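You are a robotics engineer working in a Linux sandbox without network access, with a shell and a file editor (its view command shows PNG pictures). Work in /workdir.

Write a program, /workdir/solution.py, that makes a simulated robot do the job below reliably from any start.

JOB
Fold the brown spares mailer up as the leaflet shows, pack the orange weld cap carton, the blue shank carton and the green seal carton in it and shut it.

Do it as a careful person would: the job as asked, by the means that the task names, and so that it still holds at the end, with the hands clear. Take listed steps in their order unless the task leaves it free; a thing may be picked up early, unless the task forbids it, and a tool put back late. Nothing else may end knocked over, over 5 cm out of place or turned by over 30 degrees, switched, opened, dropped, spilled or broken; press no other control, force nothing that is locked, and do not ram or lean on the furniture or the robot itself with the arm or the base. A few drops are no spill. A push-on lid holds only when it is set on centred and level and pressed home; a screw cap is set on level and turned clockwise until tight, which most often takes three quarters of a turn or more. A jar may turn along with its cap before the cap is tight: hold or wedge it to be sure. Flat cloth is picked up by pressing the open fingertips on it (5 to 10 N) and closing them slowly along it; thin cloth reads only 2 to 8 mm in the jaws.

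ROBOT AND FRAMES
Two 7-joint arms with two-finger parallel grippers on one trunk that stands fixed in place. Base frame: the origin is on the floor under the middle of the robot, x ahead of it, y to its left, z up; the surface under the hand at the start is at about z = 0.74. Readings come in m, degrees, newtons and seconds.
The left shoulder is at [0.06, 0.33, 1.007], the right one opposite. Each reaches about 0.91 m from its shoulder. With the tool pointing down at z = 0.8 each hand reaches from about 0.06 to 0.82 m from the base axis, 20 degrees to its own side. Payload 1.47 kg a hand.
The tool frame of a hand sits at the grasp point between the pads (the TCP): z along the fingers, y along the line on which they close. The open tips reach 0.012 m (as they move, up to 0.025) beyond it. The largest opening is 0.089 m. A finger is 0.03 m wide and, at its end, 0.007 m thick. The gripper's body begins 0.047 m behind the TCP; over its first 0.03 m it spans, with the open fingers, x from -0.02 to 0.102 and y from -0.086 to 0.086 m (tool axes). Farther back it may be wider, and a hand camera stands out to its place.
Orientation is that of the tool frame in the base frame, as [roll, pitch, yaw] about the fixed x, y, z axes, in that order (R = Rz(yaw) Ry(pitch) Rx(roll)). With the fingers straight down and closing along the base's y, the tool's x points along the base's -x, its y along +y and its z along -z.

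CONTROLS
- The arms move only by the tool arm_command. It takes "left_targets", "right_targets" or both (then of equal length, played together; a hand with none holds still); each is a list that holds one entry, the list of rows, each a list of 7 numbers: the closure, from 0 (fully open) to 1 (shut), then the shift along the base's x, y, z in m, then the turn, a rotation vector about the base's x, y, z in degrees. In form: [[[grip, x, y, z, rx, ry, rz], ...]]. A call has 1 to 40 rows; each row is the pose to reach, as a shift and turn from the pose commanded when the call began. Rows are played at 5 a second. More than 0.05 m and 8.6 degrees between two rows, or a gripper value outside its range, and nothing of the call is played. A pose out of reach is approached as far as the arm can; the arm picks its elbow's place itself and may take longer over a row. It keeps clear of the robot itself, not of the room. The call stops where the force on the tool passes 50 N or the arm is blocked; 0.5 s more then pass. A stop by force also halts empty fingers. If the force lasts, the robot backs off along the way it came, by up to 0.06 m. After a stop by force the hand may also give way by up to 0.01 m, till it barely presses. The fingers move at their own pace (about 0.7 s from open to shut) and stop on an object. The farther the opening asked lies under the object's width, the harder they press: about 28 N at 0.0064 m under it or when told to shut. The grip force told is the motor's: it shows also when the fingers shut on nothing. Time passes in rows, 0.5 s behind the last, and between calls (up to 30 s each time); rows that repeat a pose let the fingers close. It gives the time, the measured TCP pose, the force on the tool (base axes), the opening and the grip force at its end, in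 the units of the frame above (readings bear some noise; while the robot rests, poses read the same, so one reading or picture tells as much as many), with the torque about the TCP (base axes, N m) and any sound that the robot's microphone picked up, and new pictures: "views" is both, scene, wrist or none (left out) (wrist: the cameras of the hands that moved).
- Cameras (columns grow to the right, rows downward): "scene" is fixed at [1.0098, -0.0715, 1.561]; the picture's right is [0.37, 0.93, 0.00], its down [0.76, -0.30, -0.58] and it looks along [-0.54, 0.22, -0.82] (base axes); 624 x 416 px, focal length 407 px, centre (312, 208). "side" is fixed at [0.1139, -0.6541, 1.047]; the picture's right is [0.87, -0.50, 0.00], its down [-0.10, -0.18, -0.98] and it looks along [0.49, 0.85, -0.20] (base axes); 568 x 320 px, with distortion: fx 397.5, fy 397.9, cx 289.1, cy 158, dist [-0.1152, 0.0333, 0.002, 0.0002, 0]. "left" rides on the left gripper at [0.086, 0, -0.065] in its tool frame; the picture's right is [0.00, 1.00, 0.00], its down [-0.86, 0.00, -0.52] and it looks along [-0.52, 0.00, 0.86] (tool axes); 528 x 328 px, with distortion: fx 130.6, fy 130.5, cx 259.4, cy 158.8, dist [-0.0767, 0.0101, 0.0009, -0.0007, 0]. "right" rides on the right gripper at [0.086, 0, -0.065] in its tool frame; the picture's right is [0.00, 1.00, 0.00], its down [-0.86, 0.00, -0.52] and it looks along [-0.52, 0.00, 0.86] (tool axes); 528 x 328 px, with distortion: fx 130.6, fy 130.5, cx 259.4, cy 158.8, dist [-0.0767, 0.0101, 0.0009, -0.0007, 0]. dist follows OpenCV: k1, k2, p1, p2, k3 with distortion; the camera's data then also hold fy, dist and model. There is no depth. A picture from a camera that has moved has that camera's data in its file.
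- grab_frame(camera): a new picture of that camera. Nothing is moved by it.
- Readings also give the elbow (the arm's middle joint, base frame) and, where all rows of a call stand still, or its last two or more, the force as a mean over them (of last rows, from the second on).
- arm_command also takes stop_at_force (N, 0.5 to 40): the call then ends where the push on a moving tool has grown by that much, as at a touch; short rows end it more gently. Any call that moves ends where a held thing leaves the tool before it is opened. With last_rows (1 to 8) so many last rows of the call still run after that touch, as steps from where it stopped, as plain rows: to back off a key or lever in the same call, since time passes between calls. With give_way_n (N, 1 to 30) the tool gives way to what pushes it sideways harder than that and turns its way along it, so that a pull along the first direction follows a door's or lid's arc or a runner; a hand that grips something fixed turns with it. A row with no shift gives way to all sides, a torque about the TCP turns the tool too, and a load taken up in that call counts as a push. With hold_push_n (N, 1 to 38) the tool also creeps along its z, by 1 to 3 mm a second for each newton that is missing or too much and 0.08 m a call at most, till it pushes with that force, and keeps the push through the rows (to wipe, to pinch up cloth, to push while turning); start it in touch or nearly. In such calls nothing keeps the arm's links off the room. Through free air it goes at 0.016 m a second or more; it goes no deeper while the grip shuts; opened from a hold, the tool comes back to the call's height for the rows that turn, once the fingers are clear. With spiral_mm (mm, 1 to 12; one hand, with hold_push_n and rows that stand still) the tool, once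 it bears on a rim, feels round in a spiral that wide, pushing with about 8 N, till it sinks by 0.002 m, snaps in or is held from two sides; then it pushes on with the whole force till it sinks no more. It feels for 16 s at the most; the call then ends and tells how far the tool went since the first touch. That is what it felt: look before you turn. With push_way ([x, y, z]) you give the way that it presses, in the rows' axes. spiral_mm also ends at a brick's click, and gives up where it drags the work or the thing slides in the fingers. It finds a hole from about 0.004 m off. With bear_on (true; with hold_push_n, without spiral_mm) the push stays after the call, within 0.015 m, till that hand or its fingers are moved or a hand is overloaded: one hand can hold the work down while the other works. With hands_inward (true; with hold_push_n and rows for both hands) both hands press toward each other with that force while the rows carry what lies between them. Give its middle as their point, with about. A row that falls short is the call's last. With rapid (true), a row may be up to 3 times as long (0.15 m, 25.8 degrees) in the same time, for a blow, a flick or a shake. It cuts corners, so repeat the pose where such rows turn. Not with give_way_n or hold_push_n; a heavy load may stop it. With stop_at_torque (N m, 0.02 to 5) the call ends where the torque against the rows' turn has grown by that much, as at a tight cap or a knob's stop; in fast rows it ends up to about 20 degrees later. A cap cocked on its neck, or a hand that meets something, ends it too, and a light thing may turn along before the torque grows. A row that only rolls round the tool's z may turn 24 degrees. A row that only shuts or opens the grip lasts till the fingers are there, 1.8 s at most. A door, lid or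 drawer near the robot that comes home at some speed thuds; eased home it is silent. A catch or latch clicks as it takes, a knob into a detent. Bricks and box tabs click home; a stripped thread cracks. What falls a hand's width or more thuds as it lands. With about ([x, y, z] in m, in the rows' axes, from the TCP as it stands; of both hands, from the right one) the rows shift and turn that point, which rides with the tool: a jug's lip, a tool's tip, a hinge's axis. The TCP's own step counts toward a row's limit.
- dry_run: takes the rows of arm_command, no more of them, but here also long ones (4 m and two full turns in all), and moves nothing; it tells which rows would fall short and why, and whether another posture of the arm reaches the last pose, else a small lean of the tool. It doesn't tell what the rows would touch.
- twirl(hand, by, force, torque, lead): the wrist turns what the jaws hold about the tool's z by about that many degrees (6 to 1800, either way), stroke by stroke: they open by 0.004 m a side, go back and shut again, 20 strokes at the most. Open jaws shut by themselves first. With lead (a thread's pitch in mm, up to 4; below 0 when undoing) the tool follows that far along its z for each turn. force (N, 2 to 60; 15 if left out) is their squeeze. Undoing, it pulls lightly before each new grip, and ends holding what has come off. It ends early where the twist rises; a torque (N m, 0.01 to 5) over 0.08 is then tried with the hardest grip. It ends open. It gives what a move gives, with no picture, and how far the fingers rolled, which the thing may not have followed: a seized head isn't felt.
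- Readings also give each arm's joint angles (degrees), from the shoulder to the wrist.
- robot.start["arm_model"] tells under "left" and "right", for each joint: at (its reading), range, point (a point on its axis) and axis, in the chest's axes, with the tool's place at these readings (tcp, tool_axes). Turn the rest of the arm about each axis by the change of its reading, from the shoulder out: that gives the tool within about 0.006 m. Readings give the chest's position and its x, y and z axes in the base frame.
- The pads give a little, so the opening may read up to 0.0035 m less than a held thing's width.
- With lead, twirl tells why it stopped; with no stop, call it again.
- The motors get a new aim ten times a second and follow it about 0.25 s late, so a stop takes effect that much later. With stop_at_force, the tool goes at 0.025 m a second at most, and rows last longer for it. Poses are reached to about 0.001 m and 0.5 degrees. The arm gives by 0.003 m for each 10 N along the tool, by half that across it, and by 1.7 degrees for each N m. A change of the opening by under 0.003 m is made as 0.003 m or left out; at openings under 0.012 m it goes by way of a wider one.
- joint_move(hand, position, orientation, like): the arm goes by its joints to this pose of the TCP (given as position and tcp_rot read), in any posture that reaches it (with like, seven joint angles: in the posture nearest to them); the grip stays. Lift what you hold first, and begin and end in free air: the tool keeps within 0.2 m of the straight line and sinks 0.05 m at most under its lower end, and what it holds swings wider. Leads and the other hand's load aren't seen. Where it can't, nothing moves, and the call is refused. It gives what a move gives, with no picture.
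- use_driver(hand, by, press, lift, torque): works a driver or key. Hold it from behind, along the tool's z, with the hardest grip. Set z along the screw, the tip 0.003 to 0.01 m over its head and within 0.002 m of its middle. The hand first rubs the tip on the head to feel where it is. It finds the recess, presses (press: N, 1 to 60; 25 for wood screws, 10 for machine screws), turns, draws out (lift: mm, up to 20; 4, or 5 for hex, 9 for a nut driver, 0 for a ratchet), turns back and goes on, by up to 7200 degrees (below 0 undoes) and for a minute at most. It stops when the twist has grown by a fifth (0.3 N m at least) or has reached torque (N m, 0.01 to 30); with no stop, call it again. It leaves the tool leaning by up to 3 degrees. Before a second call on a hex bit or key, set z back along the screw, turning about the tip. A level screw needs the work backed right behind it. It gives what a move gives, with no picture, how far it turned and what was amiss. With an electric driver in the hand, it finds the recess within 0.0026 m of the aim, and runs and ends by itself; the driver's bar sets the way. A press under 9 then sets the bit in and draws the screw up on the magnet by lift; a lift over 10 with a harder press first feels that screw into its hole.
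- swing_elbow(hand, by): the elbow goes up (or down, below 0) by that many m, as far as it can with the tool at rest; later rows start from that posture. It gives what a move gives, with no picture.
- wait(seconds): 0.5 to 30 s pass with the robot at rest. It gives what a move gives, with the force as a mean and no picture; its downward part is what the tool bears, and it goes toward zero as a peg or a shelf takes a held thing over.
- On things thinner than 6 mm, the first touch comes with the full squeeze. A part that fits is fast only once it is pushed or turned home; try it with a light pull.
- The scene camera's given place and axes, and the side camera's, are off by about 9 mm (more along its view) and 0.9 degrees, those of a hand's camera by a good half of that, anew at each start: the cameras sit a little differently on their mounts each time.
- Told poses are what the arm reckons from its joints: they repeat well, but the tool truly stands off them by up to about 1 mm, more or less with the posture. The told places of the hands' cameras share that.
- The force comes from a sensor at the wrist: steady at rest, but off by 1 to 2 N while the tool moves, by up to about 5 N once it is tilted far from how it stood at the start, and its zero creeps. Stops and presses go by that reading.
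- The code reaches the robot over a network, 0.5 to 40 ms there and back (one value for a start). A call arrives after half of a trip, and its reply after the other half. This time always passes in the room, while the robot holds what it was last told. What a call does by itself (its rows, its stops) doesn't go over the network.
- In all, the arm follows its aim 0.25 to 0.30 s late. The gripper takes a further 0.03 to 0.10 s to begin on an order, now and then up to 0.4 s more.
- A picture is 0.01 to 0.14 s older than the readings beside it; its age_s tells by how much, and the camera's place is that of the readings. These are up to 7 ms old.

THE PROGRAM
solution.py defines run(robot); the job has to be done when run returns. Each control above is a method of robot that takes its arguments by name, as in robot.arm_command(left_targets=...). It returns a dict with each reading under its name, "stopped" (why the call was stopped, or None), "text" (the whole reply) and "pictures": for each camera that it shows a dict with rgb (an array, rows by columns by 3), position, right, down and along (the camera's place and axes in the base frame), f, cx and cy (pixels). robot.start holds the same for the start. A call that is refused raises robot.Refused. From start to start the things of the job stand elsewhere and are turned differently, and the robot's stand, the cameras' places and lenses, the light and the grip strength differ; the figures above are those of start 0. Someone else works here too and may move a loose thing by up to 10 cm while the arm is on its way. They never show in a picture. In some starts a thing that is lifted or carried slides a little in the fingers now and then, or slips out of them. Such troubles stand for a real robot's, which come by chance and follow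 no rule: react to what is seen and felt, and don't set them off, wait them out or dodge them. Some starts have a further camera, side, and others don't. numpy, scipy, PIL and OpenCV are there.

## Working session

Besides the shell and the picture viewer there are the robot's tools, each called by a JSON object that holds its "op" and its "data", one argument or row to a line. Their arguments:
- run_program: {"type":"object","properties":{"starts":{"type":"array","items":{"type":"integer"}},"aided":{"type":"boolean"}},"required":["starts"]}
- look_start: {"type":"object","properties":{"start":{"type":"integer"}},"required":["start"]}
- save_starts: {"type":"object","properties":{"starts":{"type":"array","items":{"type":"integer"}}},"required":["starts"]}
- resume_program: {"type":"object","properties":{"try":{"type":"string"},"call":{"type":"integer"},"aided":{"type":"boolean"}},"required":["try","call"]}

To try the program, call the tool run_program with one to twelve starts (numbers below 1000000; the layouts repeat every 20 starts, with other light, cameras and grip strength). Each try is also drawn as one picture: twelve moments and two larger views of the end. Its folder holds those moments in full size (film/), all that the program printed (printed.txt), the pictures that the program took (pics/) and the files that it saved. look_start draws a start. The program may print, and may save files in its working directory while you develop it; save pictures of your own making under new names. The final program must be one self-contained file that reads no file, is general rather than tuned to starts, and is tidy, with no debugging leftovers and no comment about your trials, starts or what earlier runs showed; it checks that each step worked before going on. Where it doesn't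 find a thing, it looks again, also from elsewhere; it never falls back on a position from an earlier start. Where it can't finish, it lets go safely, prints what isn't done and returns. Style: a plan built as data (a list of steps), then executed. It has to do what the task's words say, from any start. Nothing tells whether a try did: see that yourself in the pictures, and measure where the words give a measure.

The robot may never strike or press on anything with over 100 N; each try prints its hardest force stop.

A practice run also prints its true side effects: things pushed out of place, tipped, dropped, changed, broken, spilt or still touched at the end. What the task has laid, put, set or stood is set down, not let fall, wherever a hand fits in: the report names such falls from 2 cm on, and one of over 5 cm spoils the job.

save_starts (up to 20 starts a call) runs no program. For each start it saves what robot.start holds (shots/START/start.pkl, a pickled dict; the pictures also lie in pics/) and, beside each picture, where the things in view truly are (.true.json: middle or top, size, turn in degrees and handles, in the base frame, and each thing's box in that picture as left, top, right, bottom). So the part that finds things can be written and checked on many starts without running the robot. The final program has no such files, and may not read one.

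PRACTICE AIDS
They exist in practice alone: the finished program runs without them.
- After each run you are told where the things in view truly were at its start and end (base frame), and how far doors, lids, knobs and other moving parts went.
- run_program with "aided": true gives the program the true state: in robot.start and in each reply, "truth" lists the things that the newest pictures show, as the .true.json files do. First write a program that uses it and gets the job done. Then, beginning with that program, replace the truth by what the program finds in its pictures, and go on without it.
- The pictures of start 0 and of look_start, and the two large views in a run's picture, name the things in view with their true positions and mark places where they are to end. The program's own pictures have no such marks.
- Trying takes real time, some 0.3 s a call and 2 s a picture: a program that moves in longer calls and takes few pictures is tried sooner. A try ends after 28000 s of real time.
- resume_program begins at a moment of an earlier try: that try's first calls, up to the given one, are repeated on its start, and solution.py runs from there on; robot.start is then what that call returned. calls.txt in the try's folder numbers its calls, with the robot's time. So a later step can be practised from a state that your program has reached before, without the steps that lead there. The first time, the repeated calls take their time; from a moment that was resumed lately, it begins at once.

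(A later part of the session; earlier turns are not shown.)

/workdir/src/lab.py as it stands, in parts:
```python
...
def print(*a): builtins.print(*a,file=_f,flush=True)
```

```bash
cd /workdir; ls; cat src/lab.py; cat src/ex9.py
```

```text
L
geo.py
mont.py
pics
rect.py
runs
shots
solution.py
src
start0
v
import numpy as np, cv2, json, pickle, os, sys, time
from scipy.spatial.transform import Rotation as Ro, Slerp
np.set_printoptions(precision=1,suppress=True,linewidth=200)
H=('left','right')
def T(p=(0,0,0),R=None):
    M=np.eye(4); M[:3,3]=p
    if R is not None: M[:3,:3]=R
    return M
def rot(ax,deg):
    ax=np.array(ax,float); return Ro.from_rotvec(ax/np.linalg.norm(ax)*np.radians(deg)).as_matrix()
X,Y,Z=np.eye(3)
def meas(r,h): return T(np.array(r[h+'_position'])*1000,Ro.from_euler('xyz',r[h+'_tcp_rot'],degrees=True).as_matrix())
def tipz(w): return 59.1+np.sqrt(55**2-(w/2-9)**2)+61-150
def ori(cam,laz=0,lean=0):
    R=rot(Z,cam)@np.diag([1.,-1,-1])
    a=np.radians(laz)
    return rot([-np.sin(a),np.cos(a),0],lean)@R
def at(pt,R,w=0,ref=(0,0,0)):
    """pose whose tip point (ref offset from the middle of the tip line) is at pt; returns (T,w)"""
    return (T(np.array(pt,float)-R@(np.array(ref,float)+[0,0,tipz(w)]),R),w)
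def low(pt,R,w=0):
    """tip middle over pt, lowest tip corner at height pt[2]"""
    dz=abs(R[2,0])*15+abs(R[2,1])*(w/2+7)
    return at([pt[0],pt[1],pt[2]+dz],R,w)
class W:
    def __init__(s,robot,resume=None):
        s.rb=robot; s.r=robot.start
        s.cmd={h:(meas(s.r,h),s.r[h+'_grip_width']*1000) for h in H}
        s.B=np.eye(4); s.th={}; s._n=0; s.hist={}
        s.upd()
        if resume:
            import glob
            s.hist=pickle.load(open(glob.glob(f'/workdir/runs/{resume[0]:03d}_*/hist.pkl')[0],'rb'))
            s._n=resume[1]; s.cmd,s.B=s.hist[resume[1]]
    def save(s):
        s.hist[s.n]=(dict(s.cmd),s.B); pickle.dump(s.hist,open('hist.pkl','wb'))
    @property
    def n(s): return s._n
    @n.setter
    def n(s,v): s._n=v; s.save()
    def upd(s):
        for t in s.r.get('truth') or []: s.th[t['name'].replace('brown spares mailer ','')]=t
    def truebox(s):
        m=s.th['brown spares mailer']
        s.B=T([m['centre'][0]*1000,m['centre'][1]*1000,740],rot(Z,m['yaw']))
    def see(s,*cams,lab=''):
        s.th={}
        for c in cams or ('scene',):
            r=s.rb.grab_frame(camera=c); s.n+=1
            for t in r.get('truth') or []: s.th[t['name'].replace('brown spares mailer ','')]=t
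        s.ang(lab)
    def ang(s,lab=''):
        m=s.th.get('brown spares mailer',{})
        ab=lambda n:''.join(x[0] for x in n.split()) if n!='lid' else 'lid'
        print(f'[{s.n}]',lab,m.get('centre'),m.get('yaw'),m.get('tilt'),' '.join(f"{ab(n)}={t['now']:.0f}" for n,t in sorted(s.th.items()) if 'now' in t and (abs(t['now'])>0.5)))
    def loc(s,h):
        M=np.linalg.inv(s.B)@meas(s.r,h); w=s.r[h+'_grip_width']*1000
        return M[:3,3]+M[:3,2]*tipz(w)
    def F(s,h): return s.B[:3,:3].T@np.array(s.r.get(h+'_mean force',s.r[h+'_ft_force']))
    def rep(s,lab=''):
        print(f'[{s.n}]',lab,' | '.join(f"{h[0]} {s.loc(h)} F{s.F(h)} w{s.r[h+'_grip_width']*1000:.1f}" for h in H), s.r['stopped'] or '', *[l for l in s.r['text'].split('\n') if 'sound' in l or 'heard' in l])
    def cur(s,h): return (np.linalg.inv(s.B)@s.cmd[h][0],s.cmd[h][1])
    def shift(s,h,d,w=None):
        M,w0=s.cur(h); M=M.copy(); M[:3,3]+=d; return (M,w0 if w is None else w)
    def go(s,left=None,right=None,v=150,va=35,hold=0,**k):
        P={h:(p if isinstance(p,list) else [p]) for h,p in zip(H,(left,right)) if p is not None}
        N=max(map(len,P.values()))
        P={h:[s.cmd[h]]+[(s.B@M,w) for M,w in p+[p[-1]]*(N-len(p))] for h,p in P.items()}
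        rows={h:[] for h in P}
        for i in range(N):
            n=1;rv={}
            for h,p in P.items():
                rv[h]=Ro.from_matrix(p[i+1][0][:3,:3]@p[i][0][:3,:3].T).as_rotvec()
                n=max(n,np.linalg.norm(p[i+1][0][:3,3]-p[i][0][:3,3])/(v/5),np.degrees(np.linalg.norm(rv[h]))/(va/5))
            n=int(np.ceil(n-1e-6))
            for h,p in P.items():
                (A,wa),(Bm,wb)=p[i],p[i+1]
                for j in range(1,n+1):
                    f=j/n
                    rows[h].append((T(A[:3,3]*(1-f)+Bm[:3,3]*f,Ro.from_rotvec(rv[h]*f).as_matrix()@A[:3,:3]),wa*(1-f)+wb*f))
        for h in rows: rows[h]+=[rows[h][-1]]*hold
        n=len(next(iter(rows.values())))
        for i in range(0,n,40):
            a={}
            for h in rows:
                C=s.cmd[h][0]
                a[h+'_targets']=[[[float(np.clip(1-w/88.8,0,1)),*((M[:3,3]-C[:3,3])/1000).tolist(),*Ro.from_matrix(M[:3,:3]@C[:3,:3].T).as_rotvec(degrees=True).tolist()] for M,w in rows[h][i:i+40]]]
            s.r=s.rb.arm_command(**a,**k); s.n+=1
            for h in rows: s.cmd[h]=rows[h][i:i+40][-1]
            if s.r['stopped']:
                for h in rows: s.cmd[h]=(meas(s.r,h),s.cmd[h][1])
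                break
            if 'hold_push_n' in k:
                for h in rows: s.cmd[h]=(meas(s.r,h),s.cmd[h][1])
        s.save()
        return s.r
    def jmove(s,h,pw,like=None):
        M=s.B@pw[0]; k={} if like is None else {'like':list(map(float,like))}
        s.r=s.rb.joint_move(hand=h,position=(M[:3,3]/1000).tolist(),orientation=Ro.from_matrix(M[:3,:3]).as_euler('xyz',degrees=True).tolist(),**k); s.n+=1
        s.cmd[h]=(M,s.cmd[h][1]); s.save()
    def wait(s,t=0.5): s.r=s.rb.wait(seconds=t); s.n+=1
import builtins
_f=open('log.txt','a') if os.path.exists('.link') else sys.stdout
def print(*a): builtins.print(*a,file=_f,flush=True)
import sys; sys.path.insert(0,'/workdir/src')
from lab import *
def run(robot):
    t0=time.time()
    w=W(robot); w.truebox()
    RL=ori(180,180,15); RR=ori(0)
    w.jmove('left',at([-30,0,150],RL,88)); w.jmove('right',at([160,-72,150],RR))
    w.go(low([-20,-32,10],RL,88))
    w.go(low([-20,-32,-7],RL,88),v=20,hold=2); w.rep('hold')
    P=lambda x,z,R=RR:at([x,-73,z],R,0,(-15,0,0))
    w.go(right=P(150,15),hold=2)
    w.go(right=P(150,0),v=20,hold=2); w.rep('down')
    for x in range(141,130,-1):
        w.go(right=P(x,0),hold=2); w.rep(f'in {x}')
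        if w.F('right')[0]>4: break
    r=x-90
    arc=lambda a:P(90+r*np.cos(np.radians(a)),r*np.sin(np.radians(a)))
    for b in (3,6,10,15,20,30,40,50,60):
        w.go(right=arc(b),v=30,hold=2); w.rep(f'{b}')
        if abs(w.F('right')[0])<0.3 and b<40: break
    w.see('right')
    w.go(right=P(150,30)); w.see('right')
    if b<60: return
    R2=ori(0,0,25)
    P=lambda x,z,R=R2:at([x,-76,z],R,0,(-15,0,0))
    w.go(right=P(140,16))
    for x,z in ((106,25),(92,28),(78,28),(66,24),(58,16)):
        w.go(right=P(112,20),v=50)
        w.go(right=P(x,z),v=30,hold=3); w.rep(f'push {x}'); w.see('right')
        w.go(right=[P(x+10,28),P(140,16)] if x>90 else [P(x+10,28),P(115,26),P(140,16)],v=50,hold=2); w.rep('back'); w.see('right')
    w.wait(10); w.see('right'); w.wait(30); w.see('right','scene')
    print(time.time()-t0)
```

View /workdir/start0/pics/000_scene.png

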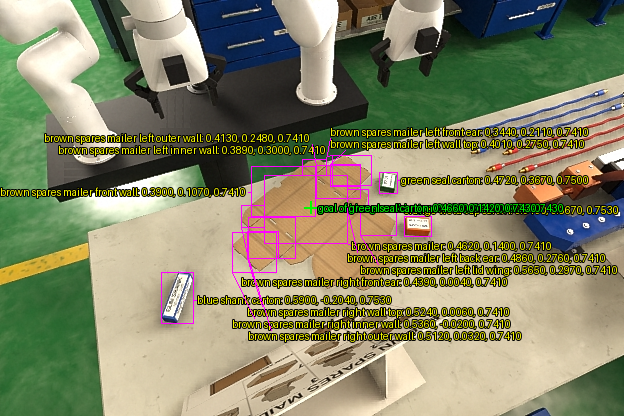

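```bash
cd /workdir; cat shots/11/pics/000_scene.true.json | python3 -c "
import json,sys
d=json.load(sys.stdin)
for t in (d if isinstance(d,list) else d.get('things',d)): print(t)
"; ls runs v; cat L; ls runs/017*; cat src/ex8.py
```

```text
{'name': 'brown spares mailer', 'centre': [0.445, 0.05, 0.741], 'size': [0.186, 0.108, 0.003], 'yaw': -99.0, 'tilt': 0, 'foot_top_z': [0.74, 0.743], 'box': [263, 208, 370, 282]}
{'name': 'orange weld cap carton', 'centre': [0.409, 0.374, 0.753], 'size': [0.056, 0.038, 0.026], 'yaw': 71.0, 'tilt': 0, 'foot_top_z': [0.74, 0.766], 'box': [164, 330, 205, 367]}
{'name': 'brown spares mailer inside', 'top': [0.449, 0.05, 0.743], 'size': [0.142, 0.081], 'yaw': -99.0}
{'name': 'blue shank carton', 'centre': [0.387, -0.355, 0.753], 'size': [0.105, 0.028, 0.026], 'yaw': 2.0, 'tilt': 0, 'foot_top_z': [0.74, 0.766], 'box': [444, 149, 491, 185]}
{'name': 'green seal carton', 'centre': [0.615, 0.353, 0.75], 'size': [0.048, 0.038, 0.02], 'yaw': -17.0, 'tilt': 0, 'foot_top_z': [0.74, 0.76], 'box': [125, 251, 152, 282]}
{'name': 'brown spares mailer right wall top', 'centre': [0.422, -0.096, 0.741], 'moves': 'turns', 'axis': [-0.99, 0.16, 0.0], 'pivot': [0.423, -0.092, 0.741], 'now': 0.0, 'shut_open': [90.0, 0.0], 'box': [361, 199, 392, 231]}
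{'name': 'brown spares mailer right inner wall', 'centre': [0.418, -0.124, 0.741], 'handles': [[0.415, -0.141, 0.741]], 'moves': 'turns', 'axis': [-0.99, 0.16, 0.0], 'pivot': [0.422, -0.099, 0.741], 'now': 0.0, 'shut_open': [90.0, 0.0], 'box': [364, 191, 410, 230]}
{'name': 'brown spares mailer right outer wall', 'centre': [0.427, -0.067, 0.741], 'moves': 'turns', 'axis': [-0.99, 0.16, 0.0], 'pivot': [0.431, -0.042, 0.741], 'now': -0.0, 'shut_open': [90.0, 0.0], 'box': [341, 199, 391, 242]}
{'name': 'brown spares mailer right back ear', 'centre': [0.505, -0.074, 0.741], 'handles': [[0.498, -0.092, 0.741]], 'moves': 'turns', 'axis': [-0.99, 0.16, 0.0], 'pivot': [0.51, -0.051, 0.741], 'now': 0.0, 'shut_open': [90.0, 0.0], 'box': [327, 190, 356, 208]}
{'name': 'brown spares mailer right front ear', 'centre': [0.35, -0.049, 0.741], 'handles': [[0.351, -0.068, 0.741]], 'moves': 'turns', 'axis': [-0.99, 0.16, 0.0], 'pivot': [0.352, -0.026, 0.741], 'now': -0.0, 'shut_open': [90.0, 0.0], 'box': [370, 234, 399, 259]}
{'name': 'brown spares mailer left inner wall', 'centre': [0.473, 0.224, 0.741], 'handles': [[0.476, 0.241, 0.741]], 'moves': 'turns', 'axis': [0.99, -0.16, 0.0], 'pivot': [0.469, 0.199, 0.741], 'now': 0.0, 'shut_open': [90.0, 0.0], 'box': [215, 256, 262, 305]}
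{'name': 'brown spares mailer right lid wing', 'centre': [0.586, -0.074, 0.741], 'handles': [[0.595, -0.091, 0.741]], 'moves': 'turns', 'axis': [-0.99, 0.16, 0.0], 'pivot': [0.586, -0.055, 0.741], 'now': 0.0, 'shut_open': [90.0, 0.0], 'box': [301, 166, 329, 194]}
{'name': 'brown spares mailer left wall top', 'centre': [0.468, 0.196, 0.741], 'moves': 'turns', 'axis': [0.99, -0.16, 0.0], 'pivot': [0.468, 0.193, 0.741], 'now': 0.0, 'shut_open': [90.0, 0.0], 'box': [238, 254, 265, 294]}
{'name': 'brown spares mailer back wall', 'centre': [0.524, 0.038, 0.741], 'moves': 'turns', 'axis': [-0.16, -0.99, 0.0], 'pivot': [0.499, 0.042, 0.741], 'now': -0.0, 'shut_open': [90.0, 0.0], 'box': [253, 194, 339, 242]}
{'name': 'brown spares mailer left back ear', 'centre': [0.54, 0.15, 0.741], 'handles': [[0.539, 0.169, 0.741]], 'moves': 'turns', 'axis': [0.99, -0.16, 0.0], 'pivot': [0.539, 0.126, 0.741], 'now': 0.0, 'shut_open': [90.0, 0.0], 'box': [235, 226, 264, 251]}
{'name': 'brown spares mailer left outer wall', 'centre': [0.464, 0.168, 0.741], 'moves': 'turns', 'axis': [0.99, -0.16, 0.0], 'pivot': [0.46, 0.142, 0.741], 'now': -0.0, 'shut_open': [90.0, 0.0], 'box': [240, 243, 290, 295]}
runs:
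002_start8
003_start11
004_start11
005_start11
006_start11
007_start11
008_start11
009_start11
010_start11
011_start11
012_start11
013_start11
014_start9
015_start11
016_start11
017_start11

v:
all0.png
all1.png
leaf.png
m.png
m2.png
r1.png
r3.png
r4.png
s0_left.png
s0_right.png
s0_scene.png
s0_side.png
#!/bin/bash
cat $(ls -d /workdir/runs/* | tail -${1:-1} | head -1)/log.txt
calls.txt
film
film.png
hist.pkl
log.txt
pics
printed.txt
solution.py
import sys; sys.path.insert(0,'/workdir/src')
from lab import *
def run(robot):
    t0=time.time()
    w=W(robot); w.truebox()
    RL=ori(0,90,15); RR=ori(0,-90,3.5)
    w.jmove('left',at([0,100,150],RL,0)); w.jmove('right',at([25,-90,150],RR))
    w.go(low([20,90,10],RL,0))
    w.go(low([20,90,-6],RL,0),v=20,hold=2); w.rep('hold')
    wd=60; ref=(0,wd/2,0) if (RR@[0,1,0])[1]<0 else (0,-wd/2,0)
    P=lambda y,z,th=3.5:at([25,y,z],ori(0,-90,th),wd,ref)
    w.go(right=P(-112,15),hold=2)
    w.go(right=P(-112,0),v=20,hold=2); w.rep('down')
    for y in range(-105,-97):
        w.go(right=P(y,0),hold=2); w.rep(f'in {y}')
        if w.F('right')[1]<-4: break
    for z in (4,8,14,22):
        w.go(right=P(y+z*z/300,z),v=20,hold=2); w.rep(f'{z}'); 
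    y+=22*22/300
    for th in (15,30,45):
        w.go(right=P(y,22,th),hold=2); w.rep(f'lean {th}'); 
    w.go(right=P(y+9,11,45),v=20,hold=2); w.rep('under'); w.see('right')
    w.go(left=[low([20,90,15],RL),low([20,25,25],ori(0,90,30))])
    w.go(left=low([20,22,-5],ori(0,90,30)),v=20,hold=2); w.rep('hold'); w.see('right')
    for y,z in ((-90,18),(-80,25),(-70,28),(-56,28),(-42,28),(-28,22),(-22,16)):
        w.go(right=P(y,z,45),v=30,hold=3); w.rep(f'push {y}'); w.see('right')
        if y<-75: continue
        w.go(right=[P(y-10,28,45),P(-95,8,45)] if y<-60 else [P(y-10,28,45),P(-80,26,45),P(-95,8,45)],v=50,hold=2); w.rep('back'); w.see('right')
        w.go(right=P(-75,25,45),v=50)
    w.go(right=P(-100,16,45),v=50)
    w.wait(10); w.see('right'); w.wait(30); w.see('right','scene')
    print(time.time()-t0)
```

```bash
cd /workdir; nproc; free -g; python3 -c "
import mujoco
" ; pip list 2>/dev/null | head -50; cat mont.py rect.py
```

```text
2
               total        used        free      shared  buff/cache   available
Mem:               3           0           3           0           0           3
Swap:              0           0           0
import sys,cv2,numpy as np
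# mont.py out cols scale crop(x0,y0,x1,y1 or -) files...
out,cols,sc,crop=sys.argv[1],int(sys.argv[2]),float(sys.argv[3]),sys.argv[4]
ims=[]
for f in sys.argv[5:]:
    im=cv2.imread(f)
    if crop!='-':
        x0,y0,x1,y1=map(int,crop.split(',')); im=im[y0:y1,x0:x1]
    im=cv2.resize(im,None,fx=sc,fy=sc,interpolation=cv2.INTER_CUBIC if sc>1 else cv2.INTER_AREA)
    cv2.putText(im,f.split('/')[-1][:-4],(3,14),0,0.5,(0,255,255),1)
    ims.append(im)
H=max(i.shape[0] for i in ims);W=max(i.shape[1] for i in ims)
ims=[cv2.copyMakeBorder(i,0,H-i.shape[0],0,W-i.shape[1],0) for i in ims]
while len(ims)%cols: ims.append(np.zeros_like(ims[0]))
cv2.imwrite(out,np.vstack([np.hstack(ims[i:i+cols]) for i in range(0,len(ims),cols)]))
import pickle,numpy as np,cv2
def proj(c,P):
    d=P-c['position']; x=d@c['right']; y=d@c['down']; z=d@c['along']
    z=np.maximum(z,1e-4)
    x=x/z;y=y/z
    if 'dist' in c:
        k1,k2,p1,p2,k3=c['dist']; r2=x*x+y*y; f=1+k1*r2+k2*r2**2+k3*r2**3
        x,y=x*f+2*p1*x*y+p2*(r2+2*x*x), y*f+p1*(r2+2*y*y)+2*p2*x*y
    return np.stack([c['cx']+c['f']*x,c['cy']+c.get('fy',c['f'])*y],-1)
def rect(c,ctr,yaw,z,ext,res):
    xs=np.arange(ext[0],ext[1],res); ys=np.arange(ext[3],ext[2],-res)
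    X,Y=np.meshgrid(xs,ys); a=np.radians(yaw)
    P=np.stack([ctr[0]+X*np.cos(a)-Y*np.sin(a),ctr[1]+X*np.sin(a)+Y*np.cos(a),X*0+z],-1)
    uv=proj(c,P).astype(np.float32)
    return cv2.remap(c['rgb'],uv[...,0],uv[...,1],cv2.INTER_CUBIC)
if __name__=='__main__':
    o=pickle.load(open('runs/002_start8/out.pkl','rb'))
    for k in (3,4,1):
        im=rect(o[k][1],(0.339,0.031),-106,0.742,(-.22,.22,-.12,.27),0.0003)[:,:,::-1].copy()
        for x in range(-220,221,20):
            px=int((x/1000+.22)/.0003); cv2.line(im,(px,0),(px,8),(255,0,0)); cv2.putText(im,str(x),(px-12,20),0,.4,(255,0,0))
        for y in range(-120,271,20):
            py=int((.27-y/1000)/.0003); cv2.line(im,(0,py),(8,py),(255,0,0)); cv2.putText(im,str(y),(10,py+4),0,.4,(255,0,0))
        cv2.imwrite(f'v/r{k}.png',im)
```

View /workdir/v/leaf.png

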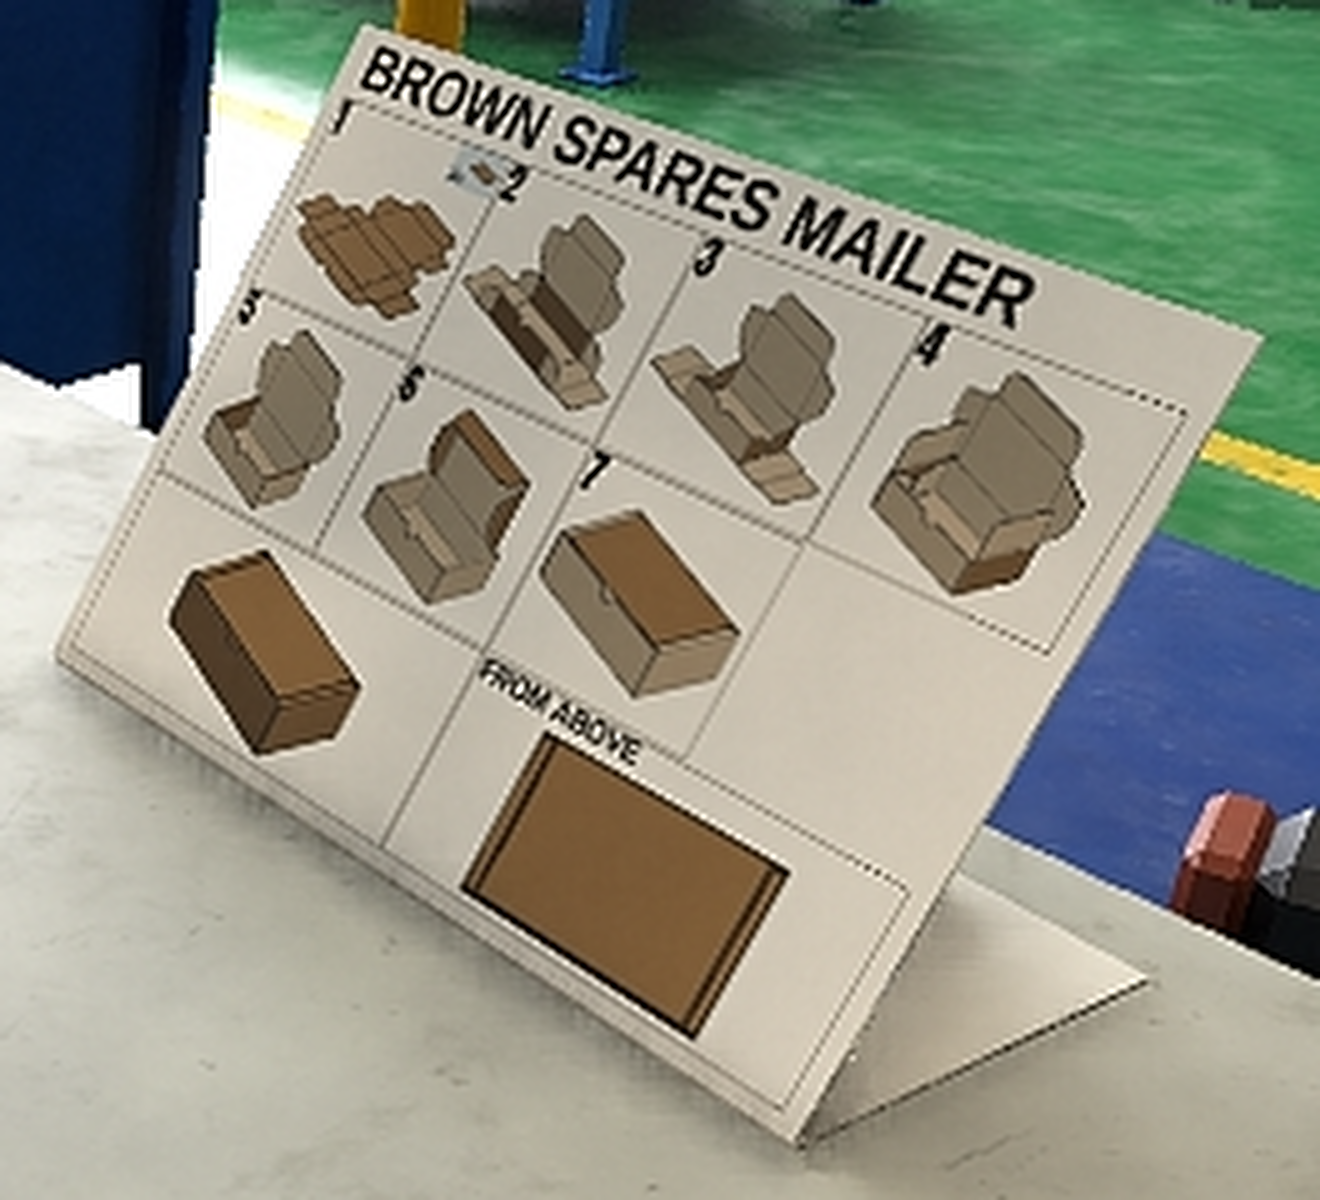

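View /workdir/runs/017_start11/film.png

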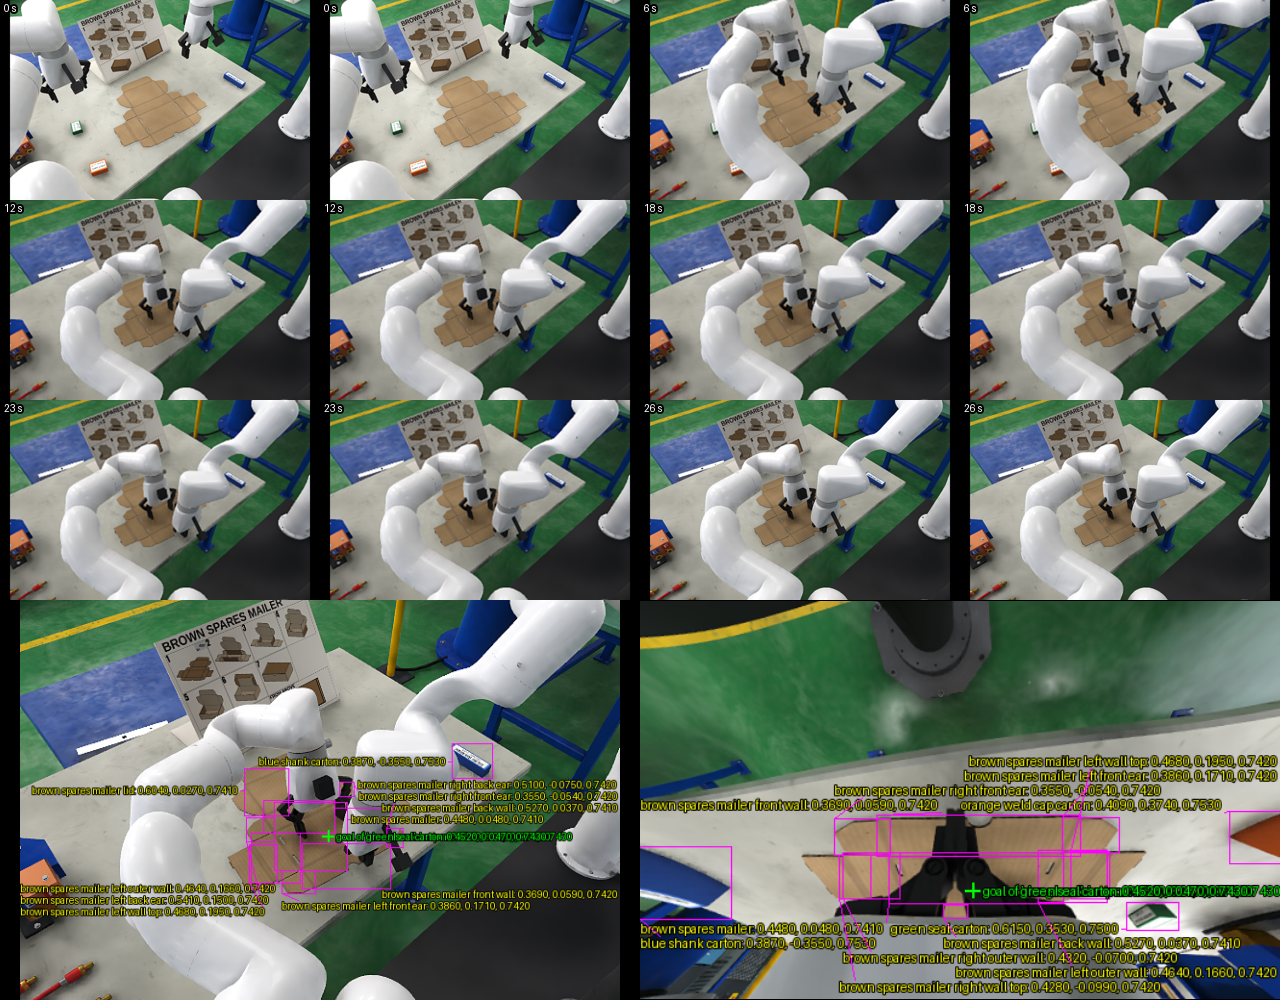

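View /workdir/v/r3.png

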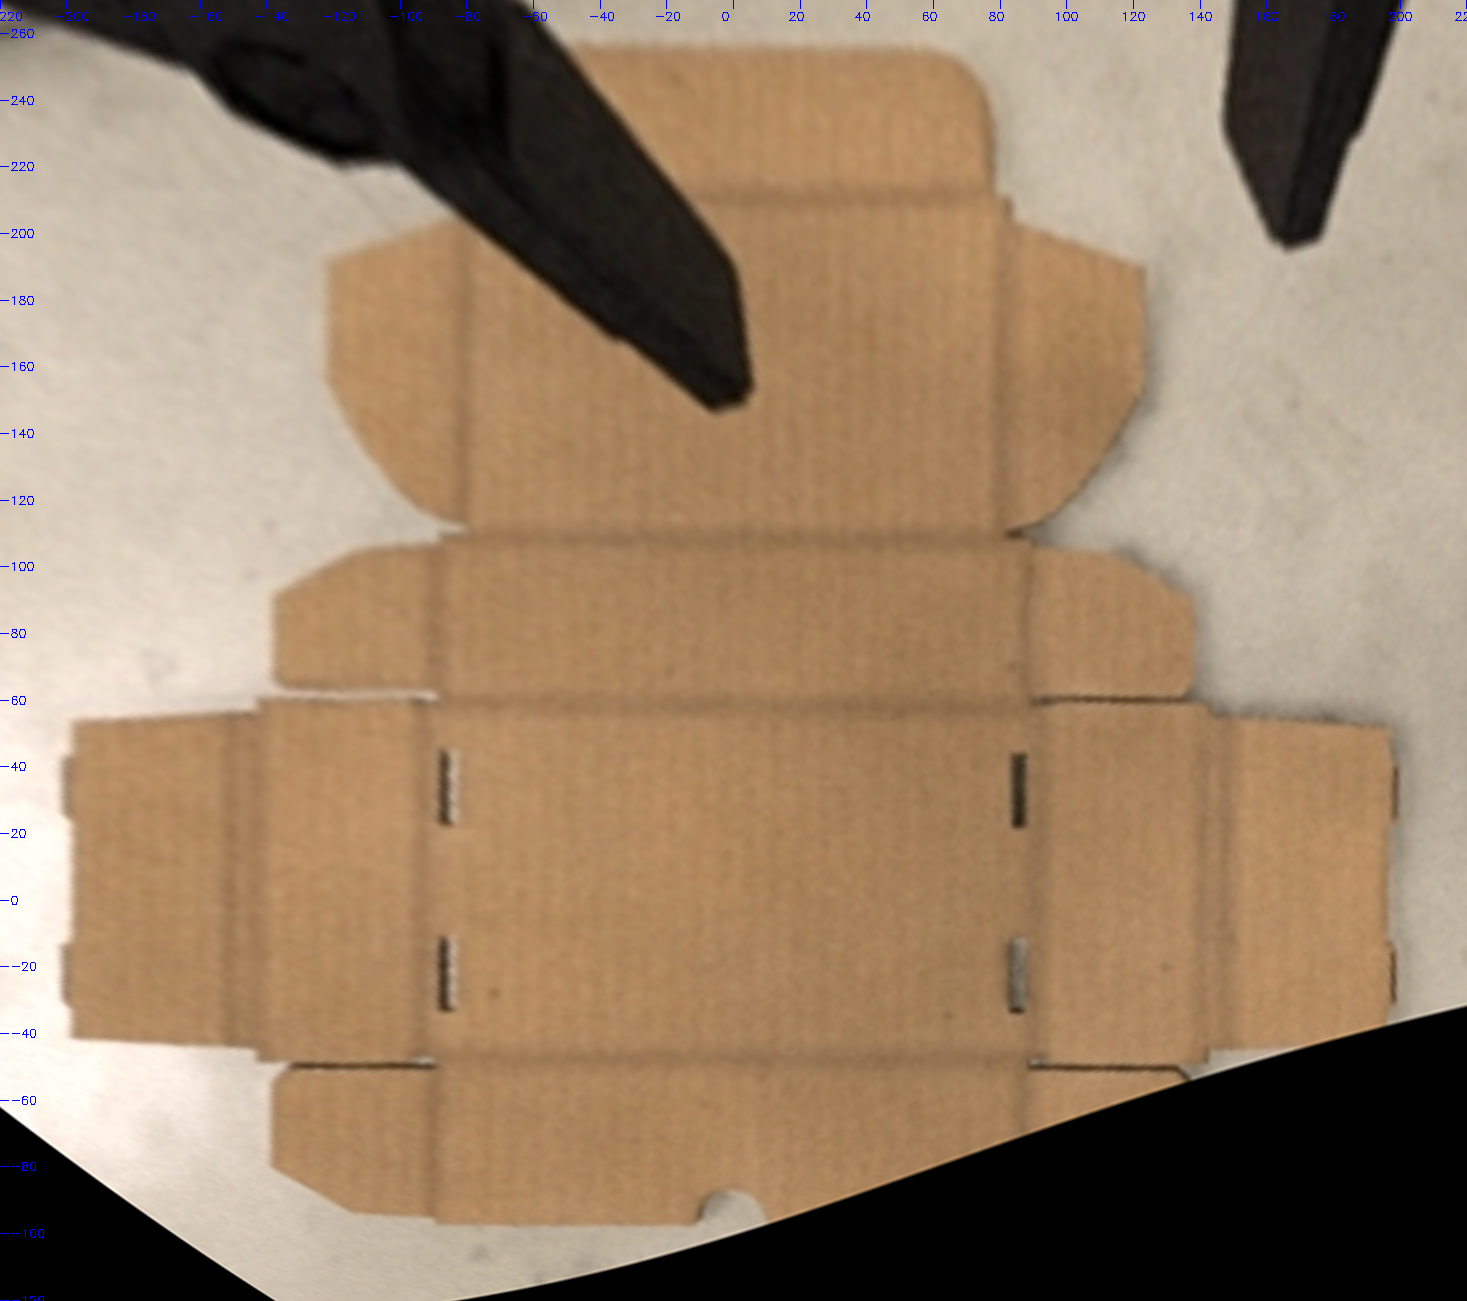

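```bash
cd /workdir; for r in 006 007 008 009 010 011 012; do echo == $r; wc -l runs/${r}*/log.txt runs/${r}*/printed.txt 2>/dev/null | head -2; done; cat runs/008*/solution.py; cat runs/008*/log.txt | cut -c1-170 | head -70
```

```text
== 006
  39 runs/006_start11/log.txt
   0 runs/006_start11/printed.txt
== 007
  44 runs/007_start11/log.txt
   0 runs/007_start11/printed.txt
== 008
  39 runs/008_start11/log.txt
   0 runs/008_start11/printed.txt
== 009
  44 runs/009_start11/log.txt
   0 runs/009_start11/printed.txt
== 010
  37 runs/010_start11/log.txt
   0 runs/010_start11/printed.txt
== 011
  37 runs/011_start11/log.txt
   0 runs/011_start11/printed.txt
== 012
  15 runs/012_start11/log.txt
   0 runs/012_start11/printed.txt
import sys; sys.path.insert(0,'/workdir/src')
from lab import *
def run(robot):
    t0=time.time()
    w=W(robot); w.truebox()
    RL=ori(90,90,15); RR=ori(0,-90,12)
    w.jmove('left',at([0,70,150],RL,88)); w.jmove('right',at([30,-100,150],RR))
    print([w.r[h+'_joint angles'] for h in H])
    wd=26; ref=(0,wd/2,0) if (RR@[0,1,0])[1]<0 else (0,-wd/2,0)
    P=lambda y,z,R=RR:at([30,y,z],R,wd,ref)
    w.go(low([0,68,10],RL,88),P(-112,15))
    w.go(low([0,68,-5],RL,88),P(-112,1),v=20,hold=2); w.rep('hold')
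    for y in range(-105,-99):
        w.go(right=P(y,1),hold=2); w.rep(f'in {y}')
        if w.F('right')[1]<-3: break
    r=-54.1-y
    arc=lambda a:P(-54.1-r*np.cos(np.radians(a)),1+r*np.sin(np.radians(a)))
    for b in (0,9,18,27,36):
        w.go(right=[arc(a) for a in range(b+3,b+10,3)],v=30,hold=2); w.rep(f'{b+9}'); 
    w.see('right')
    z=25
    w.go(right=P(-54.1-30,z),v=30,hold=2); w.rep('slide'); w.see('right')
    R2=ori(0,-90,30)
    P=lambda y,z,R=R2:at([30,y,z],R,wd,ref)
    for y,z in ((-70,25),(-56,25),(-42,25),(-28,20),(-20,12)):
        w.go(right=P(y,z),v=30,hold=3); w.rep(f'push {y}'); w.see('right')
        w.go(right=[P(y-10,30),P(-102,15)] if y<-60 else [P(y-10,28),P(-80,28),P(-100,15)],v=50,hold=2); w.rep('back'); w.see('right')
        w.go(right=P(-75,25),v=50)
    w.go(right=P(-100,15),v=50)
    w.wait(10); w.see('right'); w.wait(30); w.see('right','scene')
    print(time.time()-t0)
[[49.3, 30.6, -24.7, 87.3, 16.9, 79.7, 11.8], [-36.7, -46.0, 83.4, 126.8, 42.5, 59.5, 123.4]]
[4] hold l [ 0.7 69.7  6. ] F[-1.5 -5.2 13.6] w89.1 | r [ 30.2 -99.3   4.1] F[-0.2 -0.1  0. ] w25.9 
[5] in -105 l [ 0.7 69.7  6. ] F[-1.3 -5.  13.5] w89.1 | r [ 30.  -92.2   4.1] F[ 0.4 -0.6  1.3] w25.9 
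[6] in -104 l [ 0.7 69.7  6. ] F[-1.3 -5.  13.4] w89.1 | r [ 30.  -92.2   4.1] F[ 0.1 -0.4  1.8] w25.9 
[7] in -103 l [ 0.7 69.7  6. ] F[-1.3 -5.  13.5] w89.1 | r [ 30.  -90.3   4.1] F[-0.2  0.1 -0. ] w25.9 
[8] in -102 l [ 0.7 69.7  6. ] F[-1.3 -5.  13.5] w89.1 | r [ 30.  -90.3   4.1] F[-0.2  0.2 -0.1] w25.9 
[9] in -101 l [ 0.7 69.7  6. ] F[-1.2 -4.8 13.3] w89.1 | r [ 29.9 -88.7   4.5] F[-0.4 -1.   2. ] w26.5 
[10] in -100 l [ 0.7 69.8  6. ] F[-1.1 -4.7 13.2] w89.1 | r [ 30.  -88.1   5.9] F[ 0.1 -1.9  4. ] w26.5 
[11] 9 l [ 0.7 69.8  6. ] F[-1.2 -4.9 13.4] w89.1 | r [ 30.  -86.8  10.6] F[-0.6  0.1 -0.3] w25.9 
[12] 18 l [ 0.7 69.8  6. ] F[-1.1 -4.8 13.4] w89.1 | r [ 30.7 -85.1  18.2] F[-0.2  0.2 -0.2] w25.9 
[13] 27 l [ 0.7 69.8  6. ] F[-1.1 -4.8 13.4] w89.1 | r [ 30.3 -82.6  24.6] F[-0.3  0.3 -0.3] w25.9 
[14] 36 l [ 0.7 69.8  6. ] F[-1.1 -4.8 13.3] w89.1 | r [ 30.  -78.9  30.9] F[-0.2  0.1 -0.3] w25.9 
[15] 45 l [ 0.7 69.8  6. ] F[-1.1 -4.7 13.3] w89.1 | r [ 29.8 -73.9  36.8] F[-0.2 -0.  -0.1] w25.9 
[16]  [0.447, 0.049, 0.742] -99.0 0 
[17] slide l [ 0.8 69.8  6. ] F[-1.1 -4.6 13.2] w89.1 | r [ 30.5 -71.5  28.1] F[-0.2  0.  -0.2] w25.9 
[18]  [0.447, 0.049, 0.742] -99.0 0 
[19] push -70 l [ 0.8 69.9  6. ] F[-1.1 -4.5 13.2] w89.1 | r [ 30.7 -58.9  31.2] F[-0.7  0.3 -0.4] w25.9 
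[20]  [0.447, 0.049, 0.742] -99.0 0 
[21] back l [ 0.8 69.9  6. ] F[-1.1 -4.6 13.3] w89.1 | r [ 30.2 -91.2  21.3] F[-0.6  0.2 -0.4] w25.9 
[22]  [0.447, 0.049, 0.742] -99.0 0 
[24] push -56 l [ 0.8 69.9  6. ] F[-1.  -4.5 13.2] w89.1 | r [ 30.2 -44.9  31.5] F[-0.6 -0.2 -0.2] w25.9 
[25]  [0.447, 0.049, 0.742] -99.0 0 
[26] back l [ 0.8 69.9  6. ] F[-1.  -4.5 13.2] w89.1 | r [ 30.  -89.1  21.6] F[-0.7  0.4 -0.3] w25.9 
[27]  [0.447, 0.049, 0.742] -99.0 0 
[29] push -42 l [ 0.8 69.9  6. ] F[-1.  -4.4 13.2] w89.1 | r [ 30.5 -31.3  31.7] F[-0.6  0.1 -0.3] w25.9 
[30]  [0.447, 0.049, 0.742] -99.0 0 
[31] back l [ 0.8 69.9  6. ] F[-1.  -4.4 13.2] w89.1 | r [ 30.3 -88.6  21.7] F[-0.7  0.2 -0.3] w25.9 
[32]  [0.447, 0.049, 0.742] -99.0 0 
[34] push -28 l [ 0.8 70.   6. ] F[-1.  -4.3 13.1] w89.1 | r [ 30.6 -17.2  26.9] F[-0.6  0.2 -0.3] w25.9 
[35]  [0.447, 0.049, 0.742] -99.0 0 
[36] back l [ 0.9 70.   6. ] F[-1.  -4.2 13.1] w89.1 | r [ 30.2 -88.8  21.5] F[-0.7  0.2 -0. ] w25.9 
[37]  [0.447, 0.049, 0.742] -99.0 0 
[39] push -20 l [ 0.9 70.   6. ] F[-1.  -4.2 13.1] w89.1 | r [30.7 -8.8 18.7] F[-0.6  0.2 -0.3] w25.9 
[40]  [0.447, 0.049, 0.742] -99.0 0 
[41] back l [ 0.9 70.   6. ] F[-1.  -4.1 13. ] w89.1 | r [ 30.5 -88.4  21.7] F[-0.5  0.5 -0.4] w25.9 
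[42]  [0.447, 0.049, 0.742] -99.0 0 
[46]  [0.447, 0.049, 0.742] -99.0 0 
[49]  [0.447, 0.049, 0.742] -99.0 0 
136.3927481174469
```

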